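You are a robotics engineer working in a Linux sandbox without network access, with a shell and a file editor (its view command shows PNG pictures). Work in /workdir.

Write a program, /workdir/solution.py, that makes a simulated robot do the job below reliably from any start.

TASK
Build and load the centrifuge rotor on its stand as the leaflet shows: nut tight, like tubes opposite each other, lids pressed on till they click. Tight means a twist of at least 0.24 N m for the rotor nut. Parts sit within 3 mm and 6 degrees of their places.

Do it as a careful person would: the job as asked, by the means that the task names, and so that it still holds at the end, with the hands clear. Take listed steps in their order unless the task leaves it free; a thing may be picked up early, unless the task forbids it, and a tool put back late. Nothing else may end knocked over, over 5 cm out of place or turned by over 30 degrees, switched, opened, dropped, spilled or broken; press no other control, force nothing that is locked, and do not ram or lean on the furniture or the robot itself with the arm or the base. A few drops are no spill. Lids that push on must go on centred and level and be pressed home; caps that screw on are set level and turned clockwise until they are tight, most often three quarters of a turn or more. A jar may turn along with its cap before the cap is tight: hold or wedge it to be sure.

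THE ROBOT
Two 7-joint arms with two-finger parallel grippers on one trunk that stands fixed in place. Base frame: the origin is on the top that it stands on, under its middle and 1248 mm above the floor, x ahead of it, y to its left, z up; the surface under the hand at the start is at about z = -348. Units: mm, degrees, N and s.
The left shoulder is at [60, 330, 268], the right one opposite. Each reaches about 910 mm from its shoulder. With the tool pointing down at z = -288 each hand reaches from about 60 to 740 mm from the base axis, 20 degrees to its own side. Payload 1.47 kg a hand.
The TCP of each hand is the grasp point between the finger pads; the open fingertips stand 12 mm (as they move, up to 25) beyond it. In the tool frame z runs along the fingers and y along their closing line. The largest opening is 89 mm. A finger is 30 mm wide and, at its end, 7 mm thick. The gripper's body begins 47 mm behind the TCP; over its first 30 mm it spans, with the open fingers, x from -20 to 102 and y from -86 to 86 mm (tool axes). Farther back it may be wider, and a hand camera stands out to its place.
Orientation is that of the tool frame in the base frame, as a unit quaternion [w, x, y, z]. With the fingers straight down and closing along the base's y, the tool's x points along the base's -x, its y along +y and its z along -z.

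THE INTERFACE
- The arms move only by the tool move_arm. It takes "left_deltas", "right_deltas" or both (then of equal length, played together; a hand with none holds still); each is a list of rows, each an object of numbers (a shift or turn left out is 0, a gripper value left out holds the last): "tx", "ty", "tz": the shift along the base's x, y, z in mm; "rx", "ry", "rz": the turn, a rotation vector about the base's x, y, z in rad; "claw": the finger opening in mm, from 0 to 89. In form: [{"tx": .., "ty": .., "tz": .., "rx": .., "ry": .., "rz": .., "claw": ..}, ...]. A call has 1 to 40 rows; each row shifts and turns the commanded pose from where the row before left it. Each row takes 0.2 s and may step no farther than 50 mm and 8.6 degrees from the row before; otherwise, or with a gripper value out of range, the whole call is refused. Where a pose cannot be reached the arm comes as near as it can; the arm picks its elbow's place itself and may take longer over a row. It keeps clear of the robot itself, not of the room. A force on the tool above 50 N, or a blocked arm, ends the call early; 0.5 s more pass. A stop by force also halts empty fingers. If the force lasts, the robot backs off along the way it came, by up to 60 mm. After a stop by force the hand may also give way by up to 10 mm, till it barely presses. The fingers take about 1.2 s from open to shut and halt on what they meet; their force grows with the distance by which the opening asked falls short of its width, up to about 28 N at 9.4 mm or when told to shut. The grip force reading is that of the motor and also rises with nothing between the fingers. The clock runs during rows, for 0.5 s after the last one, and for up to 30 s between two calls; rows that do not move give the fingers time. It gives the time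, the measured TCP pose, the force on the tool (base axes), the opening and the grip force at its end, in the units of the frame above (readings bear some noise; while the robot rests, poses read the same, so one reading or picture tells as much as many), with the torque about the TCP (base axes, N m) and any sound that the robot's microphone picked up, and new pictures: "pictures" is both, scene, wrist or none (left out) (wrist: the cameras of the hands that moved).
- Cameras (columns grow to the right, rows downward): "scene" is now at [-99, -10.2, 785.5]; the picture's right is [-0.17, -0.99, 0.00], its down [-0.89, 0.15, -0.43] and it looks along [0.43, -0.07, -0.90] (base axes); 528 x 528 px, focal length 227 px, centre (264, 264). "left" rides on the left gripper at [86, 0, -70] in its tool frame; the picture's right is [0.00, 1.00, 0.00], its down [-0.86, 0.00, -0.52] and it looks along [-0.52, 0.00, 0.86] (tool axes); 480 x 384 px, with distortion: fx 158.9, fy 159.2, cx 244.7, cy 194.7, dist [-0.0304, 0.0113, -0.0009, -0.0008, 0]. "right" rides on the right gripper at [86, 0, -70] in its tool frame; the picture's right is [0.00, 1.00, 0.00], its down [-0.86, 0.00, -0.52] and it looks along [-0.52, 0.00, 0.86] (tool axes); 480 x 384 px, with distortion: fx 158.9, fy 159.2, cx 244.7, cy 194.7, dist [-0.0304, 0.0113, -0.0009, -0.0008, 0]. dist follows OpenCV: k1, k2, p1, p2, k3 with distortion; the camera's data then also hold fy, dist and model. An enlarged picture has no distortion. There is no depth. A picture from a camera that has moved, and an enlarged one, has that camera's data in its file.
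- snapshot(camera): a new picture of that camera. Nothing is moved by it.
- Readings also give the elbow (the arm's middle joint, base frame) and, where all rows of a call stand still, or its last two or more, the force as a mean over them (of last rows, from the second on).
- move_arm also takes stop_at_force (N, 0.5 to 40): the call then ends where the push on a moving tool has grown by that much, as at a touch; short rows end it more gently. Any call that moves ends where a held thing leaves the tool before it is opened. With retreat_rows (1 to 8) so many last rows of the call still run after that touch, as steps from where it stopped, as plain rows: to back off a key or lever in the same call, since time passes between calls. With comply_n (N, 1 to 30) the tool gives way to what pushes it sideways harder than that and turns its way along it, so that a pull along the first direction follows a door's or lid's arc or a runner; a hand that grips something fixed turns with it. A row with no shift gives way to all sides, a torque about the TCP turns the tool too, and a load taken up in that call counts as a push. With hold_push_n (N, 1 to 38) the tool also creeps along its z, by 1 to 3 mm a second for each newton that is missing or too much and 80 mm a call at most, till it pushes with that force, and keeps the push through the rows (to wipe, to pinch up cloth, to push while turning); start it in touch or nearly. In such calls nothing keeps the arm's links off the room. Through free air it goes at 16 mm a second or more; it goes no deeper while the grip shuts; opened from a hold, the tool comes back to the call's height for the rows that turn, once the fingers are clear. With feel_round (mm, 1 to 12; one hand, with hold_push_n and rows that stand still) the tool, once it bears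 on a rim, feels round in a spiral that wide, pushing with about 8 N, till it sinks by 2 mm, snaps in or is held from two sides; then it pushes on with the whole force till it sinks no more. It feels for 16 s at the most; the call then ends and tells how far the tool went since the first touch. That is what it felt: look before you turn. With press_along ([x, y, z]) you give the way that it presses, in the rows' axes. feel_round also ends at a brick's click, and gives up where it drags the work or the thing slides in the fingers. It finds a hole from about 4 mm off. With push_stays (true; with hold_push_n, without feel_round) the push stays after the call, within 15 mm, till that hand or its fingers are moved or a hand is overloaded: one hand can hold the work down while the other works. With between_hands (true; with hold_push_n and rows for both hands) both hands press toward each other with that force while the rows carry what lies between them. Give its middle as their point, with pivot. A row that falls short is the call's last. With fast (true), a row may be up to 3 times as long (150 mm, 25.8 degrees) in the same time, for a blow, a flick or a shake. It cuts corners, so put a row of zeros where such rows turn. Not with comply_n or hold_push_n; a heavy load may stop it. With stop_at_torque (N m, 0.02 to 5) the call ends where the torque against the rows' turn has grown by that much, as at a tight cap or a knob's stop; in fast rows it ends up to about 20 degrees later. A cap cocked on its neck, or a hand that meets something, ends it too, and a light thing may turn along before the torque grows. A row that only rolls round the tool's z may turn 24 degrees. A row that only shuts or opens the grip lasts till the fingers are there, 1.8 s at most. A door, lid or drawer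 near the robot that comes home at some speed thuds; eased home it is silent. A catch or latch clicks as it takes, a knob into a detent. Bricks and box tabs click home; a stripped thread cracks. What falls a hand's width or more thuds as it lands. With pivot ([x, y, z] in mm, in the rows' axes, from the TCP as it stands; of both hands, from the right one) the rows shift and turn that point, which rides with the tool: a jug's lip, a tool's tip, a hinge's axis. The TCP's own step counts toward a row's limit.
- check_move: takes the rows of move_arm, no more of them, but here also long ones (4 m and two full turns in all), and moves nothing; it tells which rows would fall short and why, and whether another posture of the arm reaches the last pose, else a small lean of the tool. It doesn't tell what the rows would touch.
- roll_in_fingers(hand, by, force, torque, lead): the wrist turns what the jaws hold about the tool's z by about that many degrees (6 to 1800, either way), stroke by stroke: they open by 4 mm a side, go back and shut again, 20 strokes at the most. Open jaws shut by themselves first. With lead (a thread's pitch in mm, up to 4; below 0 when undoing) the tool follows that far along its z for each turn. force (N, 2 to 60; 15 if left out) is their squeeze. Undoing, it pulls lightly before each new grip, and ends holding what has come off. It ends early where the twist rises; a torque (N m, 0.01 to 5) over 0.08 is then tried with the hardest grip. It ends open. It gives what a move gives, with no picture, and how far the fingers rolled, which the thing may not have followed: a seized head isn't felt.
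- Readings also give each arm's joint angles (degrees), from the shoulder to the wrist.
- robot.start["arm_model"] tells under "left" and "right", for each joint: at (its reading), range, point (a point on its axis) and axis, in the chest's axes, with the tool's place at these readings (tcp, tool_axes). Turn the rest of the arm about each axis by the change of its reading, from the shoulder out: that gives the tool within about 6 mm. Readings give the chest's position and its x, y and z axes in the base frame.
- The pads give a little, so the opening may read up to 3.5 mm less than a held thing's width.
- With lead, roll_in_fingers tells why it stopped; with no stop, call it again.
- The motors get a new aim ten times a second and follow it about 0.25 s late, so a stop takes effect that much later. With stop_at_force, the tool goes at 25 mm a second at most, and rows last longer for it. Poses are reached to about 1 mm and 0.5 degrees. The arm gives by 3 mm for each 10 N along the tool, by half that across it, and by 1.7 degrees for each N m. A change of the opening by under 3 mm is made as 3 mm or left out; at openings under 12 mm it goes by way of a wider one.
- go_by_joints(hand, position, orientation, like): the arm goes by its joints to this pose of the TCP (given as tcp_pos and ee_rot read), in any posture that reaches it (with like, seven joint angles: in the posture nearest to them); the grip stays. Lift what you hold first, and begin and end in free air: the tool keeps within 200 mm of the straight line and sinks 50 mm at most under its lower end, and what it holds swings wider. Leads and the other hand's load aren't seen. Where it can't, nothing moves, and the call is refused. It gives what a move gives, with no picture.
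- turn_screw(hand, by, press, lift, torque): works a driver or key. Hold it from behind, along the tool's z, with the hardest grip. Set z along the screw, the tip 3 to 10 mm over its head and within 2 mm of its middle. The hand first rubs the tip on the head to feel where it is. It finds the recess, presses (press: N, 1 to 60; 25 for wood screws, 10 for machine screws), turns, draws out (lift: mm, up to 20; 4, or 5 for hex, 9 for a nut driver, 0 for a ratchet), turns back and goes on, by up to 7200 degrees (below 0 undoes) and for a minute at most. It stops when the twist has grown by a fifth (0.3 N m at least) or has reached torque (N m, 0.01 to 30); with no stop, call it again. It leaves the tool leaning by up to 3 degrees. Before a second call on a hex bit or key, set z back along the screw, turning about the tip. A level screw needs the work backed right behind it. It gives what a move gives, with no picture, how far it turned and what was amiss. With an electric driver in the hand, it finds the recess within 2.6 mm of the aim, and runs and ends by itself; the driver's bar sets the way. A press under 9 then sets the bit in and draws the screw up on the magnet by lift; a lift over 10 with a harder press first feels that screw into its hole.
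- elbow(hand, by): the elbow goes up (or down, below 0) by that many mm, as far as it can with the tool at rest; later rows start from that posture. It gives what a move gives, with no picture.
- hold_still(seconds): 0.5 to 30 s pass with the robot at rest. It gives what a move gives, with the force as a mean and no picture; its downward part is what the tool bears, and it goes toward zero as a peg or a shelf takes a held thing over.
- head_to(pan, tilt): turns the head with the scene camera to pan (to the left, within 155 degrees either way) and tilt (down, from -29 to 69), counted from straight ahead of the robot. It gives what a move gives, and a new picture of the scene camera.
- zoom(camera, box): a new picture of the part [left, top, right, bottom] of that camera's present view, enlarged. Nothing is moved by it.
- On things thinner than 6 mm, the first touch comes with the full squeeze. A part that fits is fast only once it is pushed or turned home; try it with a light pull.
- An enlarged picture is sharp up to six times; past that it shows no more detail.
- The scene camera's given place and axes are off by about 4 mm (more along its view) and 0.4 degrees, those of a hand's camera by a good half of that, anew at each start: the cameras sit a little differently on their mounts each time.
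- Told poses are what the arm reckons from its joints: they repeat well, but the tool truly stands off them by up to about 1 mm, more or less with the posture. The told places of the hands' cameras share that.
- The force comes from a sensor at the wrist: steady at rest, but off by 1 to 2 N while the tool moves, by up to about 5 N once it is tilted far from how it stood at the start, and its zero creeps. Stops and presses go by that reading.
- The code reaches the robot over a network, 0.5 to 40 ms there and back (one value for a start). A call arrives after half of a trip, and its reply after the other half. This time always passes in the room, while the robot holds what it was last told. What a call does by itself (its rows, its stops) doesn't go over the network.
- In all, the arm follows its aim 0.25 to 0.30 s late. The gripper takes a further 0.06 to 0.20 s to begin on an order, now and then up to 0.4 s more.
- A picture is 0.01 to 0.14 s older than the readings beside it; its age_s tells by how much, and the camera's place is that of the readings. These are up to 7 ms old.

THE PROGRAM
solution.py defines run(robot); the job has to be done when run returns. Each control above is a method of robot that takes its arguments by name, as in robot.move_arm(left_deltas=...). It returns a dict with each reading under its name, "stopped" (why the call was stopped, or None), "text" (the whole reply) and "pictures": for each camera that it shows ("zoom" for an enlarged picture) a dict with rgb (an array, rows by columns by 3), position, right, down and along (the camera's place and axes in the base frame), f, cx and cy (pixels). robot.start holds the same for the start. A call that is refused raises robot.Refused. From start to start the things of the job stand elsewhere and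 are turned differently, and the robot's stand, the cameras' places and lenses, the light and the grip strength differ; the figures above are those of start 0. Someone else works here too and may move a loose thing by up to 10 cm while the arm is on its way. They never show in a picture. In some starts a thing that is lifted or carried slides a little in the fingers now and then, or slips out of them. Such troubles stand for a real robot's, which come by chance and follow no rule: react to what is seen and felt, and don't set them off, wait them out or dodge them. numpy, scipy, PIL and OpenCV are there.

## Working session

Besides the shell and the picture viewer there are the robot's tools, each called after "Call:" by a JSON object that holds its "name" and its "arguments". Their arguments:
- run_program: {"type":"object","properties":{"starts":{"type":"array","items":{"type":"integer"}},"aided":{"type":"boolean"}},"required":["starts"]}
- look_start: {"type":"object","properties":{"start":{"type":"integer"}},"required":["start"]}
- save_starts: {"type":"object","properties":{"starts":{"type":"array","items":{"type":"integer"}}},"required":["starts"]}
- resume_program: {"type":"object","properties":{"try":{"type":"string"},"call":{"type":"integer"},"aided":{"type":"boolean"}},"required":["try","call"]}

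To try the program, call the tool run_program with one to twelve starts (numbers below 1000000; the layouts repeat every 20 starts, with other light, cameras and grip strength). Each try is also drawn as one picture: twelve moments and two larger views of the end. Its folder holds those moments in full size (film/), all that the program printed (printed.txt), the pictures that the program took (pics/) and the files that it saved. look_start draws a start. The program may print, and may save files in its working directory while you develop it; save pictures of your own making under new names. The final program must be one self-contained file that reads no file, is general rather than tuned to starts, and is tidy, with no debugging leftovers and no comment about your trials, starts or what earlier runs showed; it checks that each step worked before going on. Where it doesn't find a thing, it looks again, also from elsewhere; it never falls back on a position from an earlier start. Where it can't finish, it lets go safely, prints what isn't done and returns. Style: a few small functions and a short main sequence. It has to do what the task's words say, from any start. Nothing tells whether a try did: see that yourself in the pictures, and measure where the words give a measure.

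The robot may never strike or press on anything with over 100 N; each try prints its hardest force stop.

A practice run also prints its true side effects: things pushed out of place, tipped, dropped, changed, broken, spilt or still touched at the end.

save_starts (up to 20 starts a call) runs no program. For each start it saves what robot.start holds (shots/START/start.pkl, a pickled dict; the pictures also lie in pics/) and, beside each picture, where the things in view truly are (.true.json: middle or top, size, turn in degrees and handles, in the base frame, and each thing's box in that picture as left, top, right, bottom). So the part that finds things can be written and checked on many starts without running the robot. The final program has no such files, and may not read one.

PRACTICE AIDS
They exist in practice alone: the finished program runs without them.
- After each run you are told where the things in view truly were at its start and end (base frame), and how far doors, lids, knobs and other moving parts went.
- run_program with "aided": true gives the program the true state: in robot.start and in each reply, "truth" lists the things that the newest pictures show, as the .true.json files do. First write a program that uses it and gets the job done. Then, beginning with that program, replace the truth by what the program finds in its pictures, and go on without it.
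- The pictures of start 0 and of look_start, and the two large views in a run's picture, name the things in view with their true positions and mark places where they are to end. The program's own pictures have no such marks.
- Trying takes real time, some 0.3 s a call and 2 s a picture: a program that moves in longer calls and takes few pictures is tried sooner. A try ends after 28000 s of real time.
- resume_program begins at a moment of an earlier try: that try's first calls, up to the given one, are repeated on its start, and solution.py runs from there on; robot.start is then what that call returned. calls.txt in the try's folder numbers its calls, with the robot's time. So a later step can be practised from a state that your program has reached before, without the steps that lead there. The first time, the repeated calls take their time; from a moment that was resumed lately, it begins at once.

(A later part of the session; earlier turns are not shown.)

```bash
cd /workdir && ls && wc -l src/*.py dev/*.py && cat mk.sh build.py
```

```text
base.py
build.py
core.py
dev
dl.py
kin.py
meas.py
mk.sh
mont.py
pics
runs
shots
show.py
slides.py
solution.py
src
start0
t_big.py
t_cal.py
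t_cal2.py
t_close.py
t_col.py
t_det.py
t_det2.py
t_dims.py
t_edge.py
t_held.py
t_obs.py
t_plan.py
t_route.py
t_scene.py
t_sim.py
view
   73 src/a_geometry.py
  346 src/b_view.py
  274 src/d_arm.py
  164 src/e_bench.py
  242 src/f_job.py
   36 dev/collect.py
   14 dev/ondrop.py
   20 dev/rec.py
    1 dev/resume.py
   63 dev/trace.py
 1233 total
#!/bin/bash
# mk.sh [rundir step] : dev build, optionally resuming
cd /workdir
if [ -n "$1" ]; then echo "_RESUME=('$1',$2)" > dev/resume.py; python3 -c "import pickle;print('resume call',pickle.load(open('$1/state$2.pkl','rb'))['n'])"; else echo "" > dev/resume.py; fi
python3 build.py dev/rec.py dev/resume.py dev/trace.py $EXTRA && python3 -c "import solution"
import sys,glob
s=''.join(open(f).read() for f in sorted(glob.glob('/workdir/src/*.py')))
open('/workdir/core.py','w').write(s)
for f in sys.argv[1:]: s+='\n\n'+open(f).read()
open('/workdir/solution.py','w').write(s.rstrip('\n')+'\n')
```

```bash
cd /workdir && cat src/a_geometry.py src/b_view.py
```

```text
"""Builds and loads the swing-out centrifuge rotor: yoke, nut, buckets, adapters, tubes, lids.

Lengths are in mm. Poses are 4 x 4 matrices in the base frame. A part's frame has its origin in
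the middle of the part's foot and its z along the part's axis.
"""
from dataclasses import dataclass
from functools import cache
from itertools import pairwise, product

import cv2
import numpy as np
from scipy.ndimage import gaussian_filter1d, maximum_filter, maximum_filter1d
from scipy.optimize import least_squares
from scipy.sparse.csgraph import dijkstra
from scipy.spatial.transform import Rotation

X, Y, Z = np.eye(3)


class Setback(Exception):
    """A step did not work out; it may be tried again."""


# ---------------------------------------------------------------- poses

def frame(rotation=np.eye(3), position=(0, 0, 0)):
    pose = np.eye(4)
    pose[:3, :3], pose[:3, 3] = rotation, position
    return pose


def shift(x=0, y=0, z=0):
    return frame(position=(x, y, z))


def turn(axis, degrees):
    return frame(Rotation.from_rotvec(np.asarray(axis) * degrees, degrees=True).as_matrix())


def twist(values):
    """The pose made of a shift (three values) and a rotation vector in degrees (three more)."""
    return frame(Rotation.from_rotvec(values[3:], degrees=True).as_matrix(), values[:3])


def pointing_down(yaw, lean=0):
    """Tool axes with the camera toward `yaw`, leaning about the closing line."""
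    return turn(Z, yaw) @ turn(X, 180) @ turn(Y, lean)


def apply(pose, points):
    return np.asarray(points, float) @ pose[:3, :3].T + pose[:3, 3]


def at(pose, position):
    return frame(pose[:3, :3], position)


def angle(a, b):
    return np.degrees(np.arccos(np.clip(a @ b, -1, 1)))


def heading(pose):
    return np.degrees(np.arctan2(pose[1, 0], pose[0, 0]))


def apart(a, b):
    """Distance between two poses as seen from above."""
    return np.linalg.norm(a[:2, 3] - b[:2, 3])


inverse = np.linalg.inv


# ---------------------------------------------------------------- the parts' shapes

def cylinder(radius, foot, top):
    return np.array([-radius, -radius, foot, radius, radius, top, 1.0])


def block(xs, ys, zs):
    return np.array([min(xs), min(ys), min(zs), max(xs), max(ys), max(zs), 0.0])


def yoke_solids():
    prongs = [((s * a, s * b), (t * 26.5, t * 35), (0, top))
              for s in (-1, 1) for t in (-1, 1) for a, b, top in ((36, 65.5, 16), (65.5, 77.5, 8), (77.5, 87, 16))]
    return [block((-36, 36), (-36, 36), (0, 16)), cylinder(18, 16, 28),
            *(block(x, y, z) for x, y, z in prongs), *(block(y, x, z) for x, y, z in prongs)]


def finger_solids(opening):
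    tip, pad = finger_reach(opening), opening / 2
    fingers = [block((-17, 17), (s * (pad - 1), s * (pad + thick)), (-50, tip - back))
               for s in (-1, 1) for thick, back in ((9, -1), (17, 8), (48, 38))]
    return [*fingers, block((-30, 30), (-55, 55), (-150, -46))]


@dataclass(eq=False)
class Shape:
    """A kind of part: what it looks like and how it is held.

    `rings` are further edges and `paint` circles of the part's colour, each as (radius, height).
    `hold` is the height of the fingertips in a grip and `width` the opening there.
    """
    name: str
    height: float
    radius: float
    solids: list
    clear: list = ()
    rings: list = ()
    colour: str = ""
    paint: list = ()
    symmetry: float = 0
    width: float = 0
    hold: float = 0


STAND = Shape("stand", 128, 85, [cylinder(85, 0, 12.7), cylinder(16, 13, 84), block((-7, 7), (-7, 7), (84, 104)),
                                 cylinder(4, 110, 126.7)], rings=[(3, 128)], colour="dark", paint=[(70, 13)], symmetry=90)
YOKE = Shape("yoke", 28, 94, yoke_solids(), colour="dark", paint=[(33, 16), (14, 28)], symmetry=90, width=72, hold=3)
NUT = Shape("nut", 20, 17, [cylinder(17, 4, 20)], rings=[(4.2, 20)], colour="red", paint=[(14, 20)], width=34, hold=4)
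BUCKET = Shape("bucket", 88, 24, [cylinder(24, 3, 88), *(block((-4, 4), (24 * s, 36 * s), (64, 72)) for s in (-1, 1))],
               rings=[(20.7, 87.5)], colour="dark", paint=[(18, 88)], symmetry=180, width=48, hold=74.5)
SLIM_ADAPTER = Shape("slim adapter", 96, 20, [cylinder(20, 0, 96)], rings=[(10.2, 96), (8.7, 94.5)],
                     colour="blue", paint=[(17, 96)], width=40, hold=86.5)
WIDE_ADAPTER = Shape("wide adapter", 96, 20, [cylinder(20, 0, 96)], rings=[(16.2, 96), (14.7, 94.5)],
                     colour="yellow", paint=[(18, 96)], width=40, hold=86.5)
SLIM_TUBE = Shape("slim tube", 119, 11, [cylinder(11, 108.5, 117.7)], clear=[cylinder(8, 55, 108)], rings=[(10, 119)],
                  colour="blue", paint=[(9, 119), (3, 119)], width=22, hold=103)
WIDE_TUBE = Shape("wide tube", 115, 17, [cylinder(17, 104.3, 113.7)], clear=[cylinder(14, 0.8, 104)], rings=[(16, 115)],
                  colour="yellow", paint=[(15, 115), (6, 115)], width=34, hold=99)
LID = Shape("lid", 53, 27, [cylinder(27, 0, 8.8)], clear=[cylinder(25.5, 8.8, 50)], rings=[(22.4, 8.8), (23, 53)],
            colour="teal", paint=[(27, 5)], width=51, hold=28)
KIT = {YOKE: 1, NUT: 1, BUCKET: 4, SLIM_ADAPTER: 2, WIDE_ADAPTER: 2, SLIM_TUBE: 2, WIDE_TUBE: 2, LID: 4}
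LIKELY = 0.25
RACK_FLOOR = 5


@dataclass(eq=False)
class Part:
    """A shape at a pose, and how well a picture bore it out."""
    shape: Shape
    pose: np.ndarray
    rating: float = 0

    def middle(self):
        return apply(self.pose, self.shape.height / 2 * Z)

    def posts(self):
        """Upright cylinders (x, y, radius, top) that cover the part."""
        found, slant = [], np.hypot(*self.pose[:2, 2])
        for solid in (*self.shape.solids, *self.shape.clear):
            middle, half = (solid[3:5] + solid[:2]) / 2, (solid[3:5] - solid[:2]) / 2
            radius = half[0] if solid[6] else np.hypot(*half)
            for height in np.linspace(solid[5], solid[2], 5):
                x, y, z = apply(self.pose, [*middle, height])
                found.append((x, y, radius, z + radius * slant))
        return found[::5] if self.pose[2, 2] > 0.99 else found


def line(start, end, spacing=3):
    start, end = np.array(start, float), np.array(end, float)
    count = int(np.linalg.norm(end - start) / spacing) + 1
    points = start + (np.arange(count)[:, None] + 0.5) / count * (end - start)
    return np.hstack([points, np.tile((end - start) / np.linalg.norm(end - start), (count, 1))])


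def ring(radius, height):
    a = np.linspace(0, 2 * np.pi, int(np.clip(2.5 * radius, 20, 100)), endpoint=False)
    return np.column_stack([radius * np.cos(a), radius * np.sin(a), height + 0 * a, -np.sin(a), np.cos(a), 0 * a])


@cache
def creases(shape):
    """Points (and directions) along the edges that don't depend on where the shape is seen from."""
    found = [ring(*r) for r in shape.rings]
    for solid in (*shape.solids, *shape.clear):
        if solid[6]:
            found += [ring(solid[3], solid[2]), ring(solid[3], solid[5])]
        else:
            corners = list(product(*solid[:6].reshape(2, 3).T))
            found += [line(corners[i], corners[i | bit], 4) for i in range(8) for bit in (1, 2, 4) if not i & bit]
    return np.vstack(found)


def outline(shape, eye):
    """All edges of a shape as seen from `eye`, in the shape's frame."""
    found, bearing = [creases(shape)], np.arctan2(eye[1], eye[0])
    for solid in (*shape.solids, *shape.clear):
        radius = solid[3]
        if solid[6] and np.hypot(*eye[:2]) > radius:
            for a in bearing + np.arccos(radius / np.hypot(*eye[:2])) * np.array([-1, 1]):
                x, y = radius * np.cos(a), radius * np.sin(a)
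                found.append(line((x, y, solid[2]), (x, y, solid[5])))
    return np.vstack(found)


def hidden(points, eye, solids):
    """Which points have one of the solids between them and the eye."""
    if not len(solids):
        return np.zeros(len(points), bool)
    solids, way = np.array(solids)[:, None], eye - points
    way = way / np.linalg.norm(way, axis=1, keepdims=True) + 1e-9
    a, b = (solids[..., :3] - points) / way, (solids[..., 3:6] - points) / way
    enter, leave = np.minimum(a, b).max(2).clip(0), np.maximum(a, b).min(2)
    flat = (way[:, :2] ** 2).sum(1)
    nearest = -(points[:, :2] * way[:, :2]).sum(1) / flat
    half = np.sqrt((nearest ** 2 - ((points[:, :2] ** 2).sum(1) - solids[..., 3] ** 2) / flat).clip(0))
    half = np.where(solids[..., 6], half, np.inf)
    return (np.minimum(leave, nearest + half) - np.maximum(enter, nearest - half) > 1).any(0)


# ---------------------------------------------------------------- pictures

def camera_pose(picture):
    return frame(np.column_stack([picture[name] for name in ("right", "down", "along")]), picture["position"])


def zoom_box(camera, lens, size, point, radius):
    """The part of a camera's view that shows what lies within `radius` of the point."""
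    (f, cx, cy), (x, y, z) = lens, apply(inverse(camera), point)
    half = np.array(size) / size[1] * np.clip(f * radius / z, size[1] / 12, size[1] / 2)
    middle = np.clip([cx + f * x / z, cy + f * y / z], half, size - half)
    return [*(middle - half).tolist(), *(middle + half).tolist()]


def sample(image, pixels):
    pixels = pixels.astype(np.float32)
    return cv2.remap(image, pixels[..., 0], pixels[..., 1], cv2.INTER_LINEAR, borderMode=cv2.BORDER_REPLICATE)


def ramp(value, none, full):
    return ((value - none) / (full - none)).clip(0, 1)


def colour_maps(tone):
    """How far each pixel has each of the parts' colours, taking the picture's bright half as white."""
    light = tone.mean(2)
    r, g, b = np.moveaxis(tone - np.median(tone[light > np.median(light)], axis=0), 2, 0)
    grey = ramp(np.abs(b - g), 0.3, 0.2) * ramp(np.abs(r - g), 0.35, 0.25)
    return {"red": ramp(r - g, 0.25, 0.45) * ramp(g - b, 0.45, 0.3), "blue": ramp(b - g, 0.22, 0.36),
            "yellow": ramp(g - b, 0.35, 0.55), "teal": ramp(g - r - np.abs(b - g), 0.04, 0.16),
            "dark": ramp(g, -0.35, -0.7) * grey}


class View:
    """An undistorted picture, its camera, and the solids known to stand in the line of sight."""

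    def __init__(self, picture, correction=np.eye(4)):
        self.told = camera_pose(picture)
        self.pose = self.told @ correction
        self.f, self.centre = picture["f"], np.array([picture["cx"], picture["cy"]]) - 0.5
        self.size = np.array(picture["rgb"].shape[1::-1])
        self.tone = cv2.GaussianBlur(picture["rgb"].astype(np.float32), (0, 0), 0.8)
        steps = np.linalg.norm(self.tone[:, 2:] - self.tone[:, :-2], axis=2) / 2
        self.noise = max(0.45, 1.3 * np.median(steps))
        self.colours, self.blockers = colour_maps(np.log(self.tone + 12)), []

    def project(self, points):
        local = apply(inverse(self.pose), points)
        return self.centre + self.f * local[..., :2] / local[..., 2:].clip(1)

    def within(self, pixels):
        return ((pixels > 3) & (pixels < self.size - 4)).all(-1)

    def shows(self, points):
        seen = self.within(self.project(points))
        for pose, solids in self.blockers:
            back = inverse(pose)
            seen &= ~hidden(apply(back, points), apply(back, self.pose[:3, 3]), solids)
        return seen

    def edges(self, shape, pose):
        """The visible edge points of a shape at a pose, their pixels and the edges' normals there."""
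        eye = apply(inverse(pose), self.pose[:3, 3])
        edges = outline(shape, eye)
        edges = edges[~hidden(edges[:, :3], eye, shape.solids)]
        edges = edges[self.shows(apply(pose, edges[:, :3]))]
        points = apply(pose, edges[:, :3])
        pixels = self.project(points)
        along = self.project(apply(pose, edges[:, :3] + 0.1 * edges[:, 3:])) - pixels
        return points, pixels, along[:, ::-1] * [1, -1] / (np.linalg.norm(along, axis=1, keepdims=True) + 1e-9)

    def contrast(self, pixels, normals, reach):
        """Edge strength at each pixel offset from -reach to reach along the normals."""
        lines = pixels[:, None] + np.arange(-reach - 1, reach + 2)[:, None] * normals[:, None]
        along = (normals[:, ::-1] * [1, -1])[:, None]
        tone = sum(sample(self.tone, lines + k * along) for k in (-2, 0, 2)) / 3
        return np.linalg.norm(tone[:, 2:] - tone[:, :-2], axis=2) / 2

    def ridges(self, pixels, normals, reach):
        """As `contrast`, but from 0 to 1 and only where the strength peaks."""
        strength = self.contrast(pixels, normals, reach + 3)
        peak = (strength[:, 3:-3] - (strength[:, :-6] + strength[:, 6:]) / 4 - 0.5 * self.noise).clip(0)
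        return peak / (peak + 1.5 * self.noise) * (strength[:, 3:-3] / maximum_filter1d(strength + 1e-9, 3)[:, 3:-3]) ** 2

    def offsets(self, pixels, normals):
        """How far along the normals the nearest real edges lie, and how much to trust each."""
        strength = self.contrast(pixels, normals, 3)
        before, here, after = strength[:, :-2], strength[:, 1:-1], strength[:, 2:]
        trust = ((here >= before) & (here > after)) * (1 - 1.5 * self.noise / (here + 1e-9)).clip(0)
        fine = np.arange(-2, 3) + (after - before) / (4 * here - 2 * before - 2 * after).clip(1e-9)
        best = np.arange(len(pixels)), (trust / (1 + fine ** 2)).argmax(1)
        return fine[best].clip(-3, 3), trust[best]

    def support(self, shape, pose):
        """The share of a shape's visible edges that the picture bears out, and their number."""
        _, pixels, normals = self.edges(shape, pose)
        if len(pixels) < 12:
            return 0, 0
        offsets, trust = self.offsets(pixels, normals)
        return (trust * np.exp(-offsets ** 2 / 2)).mean(), len(pixels)

    def fit(self, shape, pose, spread, pivot=None):
        """Moves a shape onto its edges in the picture.

        `spread` bounds the search: three shifts and three turns, in the axes of the frame `pivot`.
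        """
        pivot = shift(*pose[:3, 3]) if pivot is None else pivot
        spread, moved = np.array(spread, float), np.zeros(6)

        def placed(values):
            return pivot @ twist(values * spread) @ inverse(pivot) @ pose

        for scale in (1, 0.3, 0, 0, 0):
            now = placed(moved)
            points, pixels, normals = self.edges(shape, now)
            if len(points) < 12:
                break
            nudged = [apply(placed(moved + 0.01 * unit) @ inverse(now), points) for unit in np.eye(6)]
            rates = np.array([((self.project(p) - pixels) * normals).sum(1) / 0.01 for p in nudged])
            if scale:
                moved += scale * self.search(pixels, normals, scale * rates)
            else:
                offsets, trust = self.offsets(pixels, normals)
                weighted = rates * trust / (1 + (offsets / 0.7) ** 2)
                moved += np.linalg.solve(weighted @ rates.T + 4 * np.eye(6), weighted @ offsets - 4 * moved)
        return placed(moved)

    def search(self, pixels, normals, rates):
        """The mix of motions (each from -1 to 1) that brings the most points onto edges."""
        reach = int(min(np.linalg.norm(rates, axis=0).max() * 1.3, 90)) + 3
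        ridges, rows = self.ridges(pixels, normals, reach), np.arange(len(pixels))
        random = np.random.default_rng(0)
        best, width = np.zeros((1, 6)), 1
        for slack in (1 + reach // 14, 1 + reach // 28, 1, 0):
            eased = gaussian_filter1d(maximum_filter1d(ridges, 2 * slack + 1), 0.5 + slack / 2)
            tries = np.vstack([best, best[np.arange(1500) % len(best)] + random.uniform(-width, width, (1500, 6))])
            tries *= np.abs(rates).max(1) > 1e-6
            scores = eased[rows, (tries @ rates + reach + 0.5).astype(int).clip(0, 2 * reach)].mean(1)
            best, width = tries[np.argsort(0.02 * (tries ** 2).sum(1) - scores)[:20]], width * 0.3
        return best[0]

    def best_turn(self, shape, pose):
        """The pose, turned about its axis to where the edges fit best."""
        def evidence(turned):
            share, count = self.support(shape, turned)
            return (share - 0.15) * count
        return max((pose @ turn(Z, a) for a in np.arange(0, shape.symmetry, 2.5)), key=evidence)


    def painted(self, shape, pose):
        """The share of a shape's paint that has its colour in the picture; less if much is out of sight."""
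        points = np.vstack([ring(*circle)[:, :3] for circle in shape.paint])
        points = apply(pose, points[~hidden(points, apply(inverse(pose), self.pose[:3, 3]), shape.solids)])
        seen = self.shows(points)
        if not seen.any():
            return 0
        return sample(self.colours[shape.colour], self.project(points[seen])[None]).mean() * ramp(seen.mean(), 0, 0.8)

    def spots(self, shape, foot):
        """Places where the colours suggest that the shape stands with its foot at that z, best first."""
        radius, height = shape.paint[0]
        depth = (foot + height - self.pose[2, 3]) / self.pose[2, 2]
        cell = max(radius / 8, depth * self.size[0] / self.f / 500)
        ground = cell * np.mgrid[-200:200, -200:200].T + apply(self.pose, depth * Z)[:2]
        ground = np.dstack([ground, np.full(ground.shape[:2], foot + height)])
        pixels = self.project(ground)
        colour = sample(self.colours[shape.colour], pixels) * self.within(pixels)
        distance = np.hypot(*np.mgrid[-20:21, -20:21])
        inner, outer = (np.abs(distance - r / cell) < 0.8 for r in (radius, 1.4 * radius + 4))
        match = cv2.filter2D(colour, -1, inner / inner.sum() - outer / outer.sum())
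        peaks = (match > (0.1 if shape is LID else 0.35)) & (match == maximum_filter(match, 9))
        order = np.argsort(-match[peaks] * self.shows(ground[peaks]))[:KIT.get(shape, 1) + 3]
        return [Part(shape, shift(*place[:2], foot), rating)
                for place, rating in zip(ground[peaks][order], match[peaks][order])]

    def rated(self, shape, pose):
        return Part(shape, pose, self.support(shape, pose)[0] * self.painted(shape, pose))

    def settle(self, shape, pose):
        """The best fit of a shape near a pose, whichever way it is turned about its axis."""
        if shape is YOKE:
            fits = [self.fit(shape, pose @ turn(Z, a), (7, 7, 1, 0, 0, 10)) for a in range(0, 90, 15)]
            return self.rated(shape, max(fits, key=lambda fit: self.support(shape, fit)))
        part = self.rated(shape, self.fit(shape, pose, (6, 6, 1, 0, 0, 0)))
        if shape.symmetry and part.rating > LIKELY:
            return self.rated(shape, self.fit(shape, self.best_turn(shape, part.pose), (1, 1, 1, 0, 0, 2)))
        return part

    def covers(self, part, other):
        """Whether `other` appears where the picture is already explained by `part`."""
        eye, back = self.pose[:3, 3], inverse(part.pose)
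        beyond = eye + 3 * (apply(other.pose, other.shape.paint[0][1] * Z) - eye)
        return (part.shape.colour == other.shape.colour
                and hidden(apply(back, [beyond]), apply(back, eye), part.shape.solids)[0])

    def refutes(self, part, others):
        """Whether the picture has a clear view of the part's place and shows no such part there."""
        eye, paint = self.pose[:3, 3], apply(part.pose, ring(*part.shape.paint[0])[:, :3])
        way = eye - part.middle()
        if not self.shows(paint).all() or part.shape is LID and angle(way / np.linalg.norm(way), Z) < 25:
            return False
        for other in others:
            back = inverse(other.pose)
            if other is not part and hidden(apply(back, paint), apply(back, eye), other.shape.solids).any():
                return False
        return self.rated(part.shape, self.fit(part.shape, part.pose, (5, 5, 1, 0, 0, 4))).rating < 0.6 * LIKELY
```

```bash
cd /workdir && cat src/d_arm.py
```

```text
# ---------------------------------------------------------------- the arms

OPEN = 89
CLEAR_HEIGHT = 138
TRAVEL_HEIGHT = 310
JOINT_WEIGHTS = np.array([1, 1, 1, 1, 0.7, 1, 0.4])


def finger_reach(opening):
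    """How far the fingertips stand beyond the TCP; the fingers swing on links."""
    return np.sqrt(57 ** 2 - (opening / 2 - 7) ** 2) - 32


def hand_spheres(opening):
    """Spheres (x, y, z, radius) in the tool frame that cover the hand."""
    tip, pad = finger_reach(opening), opening / 2
    half = [(x, pad + 3.5, tip - 4.5, 4.5) for x in (-11, 0, 11)]
    half += [(x, pad + 7, tip - z, 9) for x in (-7, 7) for z in (17, 29, 41)]
    half += [(0, pad + 22, tip - 56, 13), (0, pad + 34, tip - 70, 13), (0, 20, -100, 35)]
    half += [(x, y, -62, 15) for x in (-16, 16) for y in (12, 38)]
    middle = [(90, 0, -82, 22), (55, 0, -105, 14), (-40, 0, -92, 22), (-40, 0, -114, 22)]
    wrist = [(0, 0, -z, 42) for z in (150, 190, 230, 265)]
    return np.array(half + [(x, -y, z, r) for x, y, z, r in half] + middle + wrist)


@dataclass
class Room:
    """The bench, the shelf beside it and the robot's own columns."""
    bench: float
    edge: float
    free_side: int
    shelf_top: float
    columns: list

    @property
    def outward(self):
        return 90 - 90 * self.free_side

    def depth(self, pose):
        """How far in front of the shelf's edge a pose is."""
        return self.free_side * (pose[..., 0, 3] - self.edge)

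    def gaps(self, centres, radii, posts=()):
        """Clearance of sphere sets from the shelf and from upright posts (x, y, radius, top)."""
        def from_corner(beside, above):
            return np.hypot(beside.clip(0), above.clip(0)) + np.maximum(beside, above).clip(max=0)
        x, y, z = np.moveaxis(centres, -1, 0)
        found = [from_corner(self.free_side * (x - self.edge), z - self.shelf_top)]
        found += [from_corner(np.hypot(x - px, y - py) - r, z - top) for px, py, r, top in posts]
        return (np.array(found) - radii).min(-1)


class Chain:
    """Kinematics of one arm, for many postures (rows of joint angles in radians) at once."""

    def __init__(self, start, side):
        model = start["arm_model"][side]
        chest = frame(np.array(start["chest axes"]).T, start["chest position"])
        self.zero, self.limits = np.radians(model["at"]), np.radians(model["range"]).T
        self.points = apply(chest, model["point"])
        axes = np.array(model["axis"]) @ chest[:3, :3].T
        self.axes = axes / np.linalg.norm(axes, axis=1, keepdims=True)
        self.tool = chest @ frame(np.array(model["tool_axes"]).T, model["tcp"])

    def forward(self, joints):
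        """Tool poses, and a point and a direction for each joint's axis."""
        pose = np.tile(np.eye(4), (len(joints), 1, 1))
        points, axes = [], []
        for point, axis, change in zip(self.points, self.axes, (joints - self.zero).T):
            points.append(pose[:, :3, :3] @ point + pose[:, :3, 3])
            axes.append(pose[:, :3, :3] @ axis)
            cross, change = np.cross(np.eye(3), axis), change[:, None, None]
            pose[:, :3, :3] @= np.eye(3) + np.sin(change) * cross + (1 - np.cos(change)) * (cross @ cross)
            pose[:, :3, 3] = points[-1] - pose[:, :3, :3] @ point
        return pose @ self.tool, np.stack(points, 1), np.stack(axes, 1)

    def solve(self, poses, joints):
        """Postures near `joints` for the poses, and which of them reach."""
        joints = np.array(joints, float)
        poses = np.broadcast_to(poses, (len(joints), 4, 4))
        todo = np.arange(len(joints))
        for _ in range(30):
            tool, points, axes = self.forward(joints[todo])
            off = Rotation.from_matrix(poses[todo, :3, :3] @ tool[:, :3, :3].transpose(0, 2, 1))
            miss = np.hstack([poses[todo, :3, 3] - tool[:, :3, 3], 300 * off.as_rotvec()])
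            rates = np.concatenate([np.cross(axes, tool[:, None, :3, 3] - points), 300 * axes], 2)
            square = rates.transpose(0, 2, 1) @ rates + 100 * np.eye(6)
            step = (rates @ np.linalg.solve(square, miss[..., None]))[..., 0]
            step /= np.maximum(1, np.abs(step).max(1, keepdims=True) / 0.4)
            joints[todo] = np.clip(joints[todo] + step, self.limits[0] + 0.1, self.limits[1] - 0.1)
            todo = todo[np.abs(miss).max(1) > 1]
            if not len(todo):
                break
        return joints, ~np.isin(np.arange(len(joints)), todo)

    def seeds(self, pose):
        """Elbow-up postures toward the pose, with the forearm rolled by various amounts."""
        first, last = self.axes[0, 2], self.forward(np.zeros((1, 7)))[2][0, 6, 2]
        way = pose[:2, 3] - self.points[0, :2]
        heading = np.arctan2(way[1], way[0])
        roll = np.radians([0, 80, -80, 155, -155])
        seeds = np.tile(np.radians([0., 35, 0, 125, 0, 20, 0]), (len(roll), 1))
        seeds[:, 0], seeds[:, 4] = heading * np.sign(first), roll
        yaw = np.arctan2(pose[1, 0], pose[0, 0])
        seeds[:, 6] = (np.sign(last) * (yaw - heading) - roll + np.pi) % (2 * np.pi) - np.pi
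        return seeds

    def forearm_spheres(self, joints):
        _, points, axes = self.forward(joints)
        wrist, across = points[:, 5], axes[:, 5]
        back = axes[:, 4] * np.sign(((points[:, 3] - wrist) * axes[:, 4]).sum(1))[:, None]
        return np.stack([wrist + a * across + b * back for a, b in FOREARM[:, :2]], 1), FOREARM[:, 2]

    def strain(self, joints):
        """How awkward postures are: near the joints' ends, stretched out or far from the arm's plane."""
        room = np.minimum(joints - self.limits[0], self.limits[1] - joints)
        stretched = (np.radians(50) - joints[:, 3]).clip(0)
        return (60 * (0.35 - room).clip(0) ** 2).sum(1) + 60 * stretched ** 2 + joints[:, 2::2] ** 2 @ [1, 0.25, 0.1]


FOREARM = np.array([(-30, 0, 50), (30, 0, 50), (-25, 60, 48), (25, 60, 48), (0, 130, 55), (0, 200, 55)], float)


class Arm:
    def __init__(self, robot, side):
        self.robot, self.side, self.chain = robot, side, Chain(robot.start, side)
        self.sign = 1 if side == "left" else -1
        self.room = self.stand = self.held = None
        self.note(robot.start)
        picture = robot.start["pictures"][side]
        self.mount = inverse(self.pose) @ camera_pose(picture)
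        self.lens, self.size = (picture["f"], picture["cx"], picture["cy"]), picture["rgb"].shape[1::-1]
        self.correction = np.eye(4)

    def note(self, reply):
        w, x, y, z = reply[self.side + "_ee_rot"]
        self.pose = frame(Rotation.from_quat([x, y, z, w]).as_matrix(), reply[self.side + "_tcp_pos"])
        self.joints = np.radians(reply[self.side + "_joint angles"])
        self.opening = reply[self.side + "_width"]
        self.force, self.torque = (np.array(reply[self.side + name]) for name in ("_ft_force", "_torque"))
        self.reply = reply
        return reply

    def rows(self, rows, **options):
        return self.note(self.robot.move_arm(**{self.side + "_deltas": rows}, **options))

    def move(self, pose, step=35, **options):
        """Goes straight to the pose. Returns why it stopped short, or None."""
        way = pose[:3, 3] - self.pose[:3, 3]
        spin = Rotation.from_matrix(pose[:3, :3] @ self.pose[:3, :3].T).as_rotvec()
        count = int(max(np.linalg.norm(way) / step, np.linalg.norm(spin) / 0.12)) + 1
        row = dict(zip(("tx", "ty", "tz", "rx", "ry", "rz"), (np.r_[way, spin] / count).tolist()))
        for done in range(0, count, 40):
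            if self.rows([row] * min(40, count - done), **options)["stopped"]:
                return self.reply["stopped"]

    def glide(self, pose, **options):
        """Goes straight to the pose through what should be free air."""
        for _ in range(2):
            stopped = self.move(pose, **options)
            if stopped:
                raise Setback(f"the {self.side} hand was stopped: {stopped}")
            if np.linalg.norm(self.pose[:3, 3] - pose[:3, 3]) < 3:
                return
        raise Setback(f"the {self.side} hand doesn't reach {pose[:3, 3].round()}")

    def claw(self, opening):
        self.rows([{"claw": float(min(opening, OPEN))}, {}])

    def look(self, point, radius):
        """An enlarged picture of what lies within `radius` of the point."""
        box = zoom_box(self.pose @ self.mount, self.lens, self.size, point, radius)
        view = View(self.robot.zoom(camera=self.side, box=box)["pictures"]["zoom"], self.correction)
        view.blockers = [(self.pose, finger_solids(self.opening))]
        return view

    def clearance(self, joints):
        """Room between the shelf and the hand or forearm, for each posture."""
        tools, hand = self.chain.forward(joints)[0], hand_spheres(OPEN)
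        centres = hand[:, :3] @ tools[:, :3, :3].transpose(0, 2, 1) + tools[:, None, :3, 3]
        return np.minimum(self.room.gaps(centres, hand[:, 3], self.room.columns).min(0),
                          self.room.gaps(*self.chain.forearm_spheres(joints), self.room.columns).min(0) - 8)

    def postures(self, poses):
        """For each pose, several postures and their costs."""
        seeds = np.array([[self.joints, *self.chain.seeds(pose)] for pose in poses])
        joints, reached = self.chain.solve(np.repeat(poses, seeds.shape[1], 0), seeds.reshape(-1, 7))
        gap = self.clearance(joints)
        cost = self.chain.strain(joints) + ((30 - gap).clip(0) / 8) ** 2
        cost += 0.1 * ((joints - self.joints) ** 2).sum(1)
        return joints.reshape(seeds.shape), np.where(reached & (gap > 0), cost, np.inf).reshape(seeds.shape[:2])

    def effort(self, starts, ends):
        """Costs of joint moves, which must keep the tool high, about upright and clear of the shelf."""
        joints = (starts + np.linspace(0, 1, 16)[:, None, None] * (ends - starts)).reshape(-1, 7)
        tools, gaps = self.chain.forward(joints)[0], self.clearance(joints)
        fine = (tools[:, 2, 3] > self.room.bench + TRAVEL_HEIGHT - 18) & (tools[:, 2, 2] < -0.75)
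        risk = np.where(fine, ((35 - gaps).clip(0) / 10) ** 2, np.inf).reshape(16, -1)
        gaps = gaps.reshape(16, -1)
        risk[:, gaps.min(0) < np.minimum(gaps[0], gaps[-1]).clip(max=15) - 2] = np.inf
        return (0.2 + np.abs((ends - starts) * JOINT_WEIGHTS).max(1)) * (1 + risk.mean(0))

    def route(self, goal):
        """Postures that lead to the posture `goal`, if need be by way of the free air over the bench."""
        stops = np.array([self.joints, goal])
        if self.effort(stops[:1], stops[1:])[0] > 1.3 * (0.2 + np.abs((goal - self.joints) * JOINT_WEIGHTS).max()):
            random = np.random.default_rng(0)
            mixes = self.joints + random.uniform(0, 1, (36, 7)) * (goal - self.joints)
            poses = np.array([at(pointing_down(heading(pose)), pose[:3, 3]) for pose in self.chain.forward(mixes)[0]])
            poses[:, 0, 3] += self.room.free_side * (random.uniform(120, 320, 36) - self.room.depth(poses)).clip(0)
            poses[:, 2, 3] = self.room.bench + TRAVEL_HEIGHT + random.uniform(0, 110, 36)
            stops = np.vstack([stops, self.chain.solve(poses, mixes)[0]])
        costs = np.zeros((len(stops), len(stops)))
        i, j = np.triu_indices(len(stops), 1)
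        costs[i, j] = self.effort(stops[i], stops[j])
        totals, following = dijkstra(costs, directed=False, indices=1, return_predecessors=True)
        found, here = [], 0
        while here != 1 and np.isfinite(totals[0]):
            start, end = stops[here], stops[here := following[here]]
            found += list(np.linspace(start, end, int(np.abs((end - start) * JOINT_WEIGHTS).max() / 0.6) + 2)[1:])
        return found

    def ascent(self, pose, joints):
        """Postures from a pose up to travel height, bearing away from the shelf once above the loose parts."""
        (x, y, z), room = pose[:3, 3], self.room
        clear = max(z, room.bench + CLEAR_HEIGHT + (self.held.pose[2, 3] if self.held else 25))
        top = x + room.free_side * max(180 - room.depth(pose), 0), y, max(z, room.bench + TRAVEL_HEIGHT)
        found = [joints]
        for start, end in pairwise(np.array([(x, y, z), (x, y, clear), top])):
            for place in np.linspace(start, end, int(np.linalg.norm(end - start) / 80 + 0.95) + 1)[1:]:
                found.append(self.chain.solve(at(pose, place), found[-1:])[0][0])
        return found

    def follow(self, postures):
        for joints in postures:
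            pose = self.chain.forward(joints[None])[0][0]
            x, y, z, w = Rotation.from_matrix(pose[:3, :3]).as_quat().tolist()
            reply = self.robot.go_by_joints(hand=self.side, position=pose[:3, 3].tolist(),
                                            orientation=[w, x, y, z], like=np.degrees(joints).tolist())
            if self.note(reply)["stopped"]:
                raise Setback(f"the {self.side} arm was stopped on its way: {reply['stopped']}")

    def travel(self, pose, lift=0):
        """Goes over everything to `lift` above the pose, in a posture that can go on down to it."""
        end = shift(z=lift) @ pose
        (options,), (costs,) = self.postures([pose])
        for goal in options[np.argsort(costs)][:np.isfinite(costs).sum()]:
            try:
                self.follow(self.ascent(self.pose, self.joints)[1:])
                descent = self.ascent(end, self.chain.solve(end, [goal])[0][0])[::-1]
                route = self.route(descent[0])
                if route:
                    self.follow(route + descent[1:])
                    return self.glide(end)
            except self.robot.Refused:
                continue
        raise Setback(f"the {self.side} arm finds no way to {pose[:3, 3].round()}")

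    def easiest(self, poses):
        return poses[np.argmin(self.postures(poses)[1].min(1) + 0.2 * np.arange(len(poses)))]

    def inspect(self, point, radius, distance, turns, lean=0, beside=(0, 0)):
        """A picture of the point from that far, with the camera at one of the `turns` from the open side."""
        poses = [pointing_down(self.room.outward + yaw, lean) for yaw in turns]
        pose = self.easiest([at(pose, point - apply(pose @ self.mount, (*beside, distance))) for pose in poses])
        self.travel(pose)
        return self.look(point, radius)

    def park(self):
        """Waits high up at its own side of the bench."""
        place = (self.room.edge + 250 * self.room.free_side, 500 * self.sign, self.room.bench + 380)
        if np.linalg.norm(self.pose[:3, 3] - place) > 20:
            self.travel(self.easiest([at(pointing_down(yaw), place) for yaw in range(0, 360, 45)]))
```

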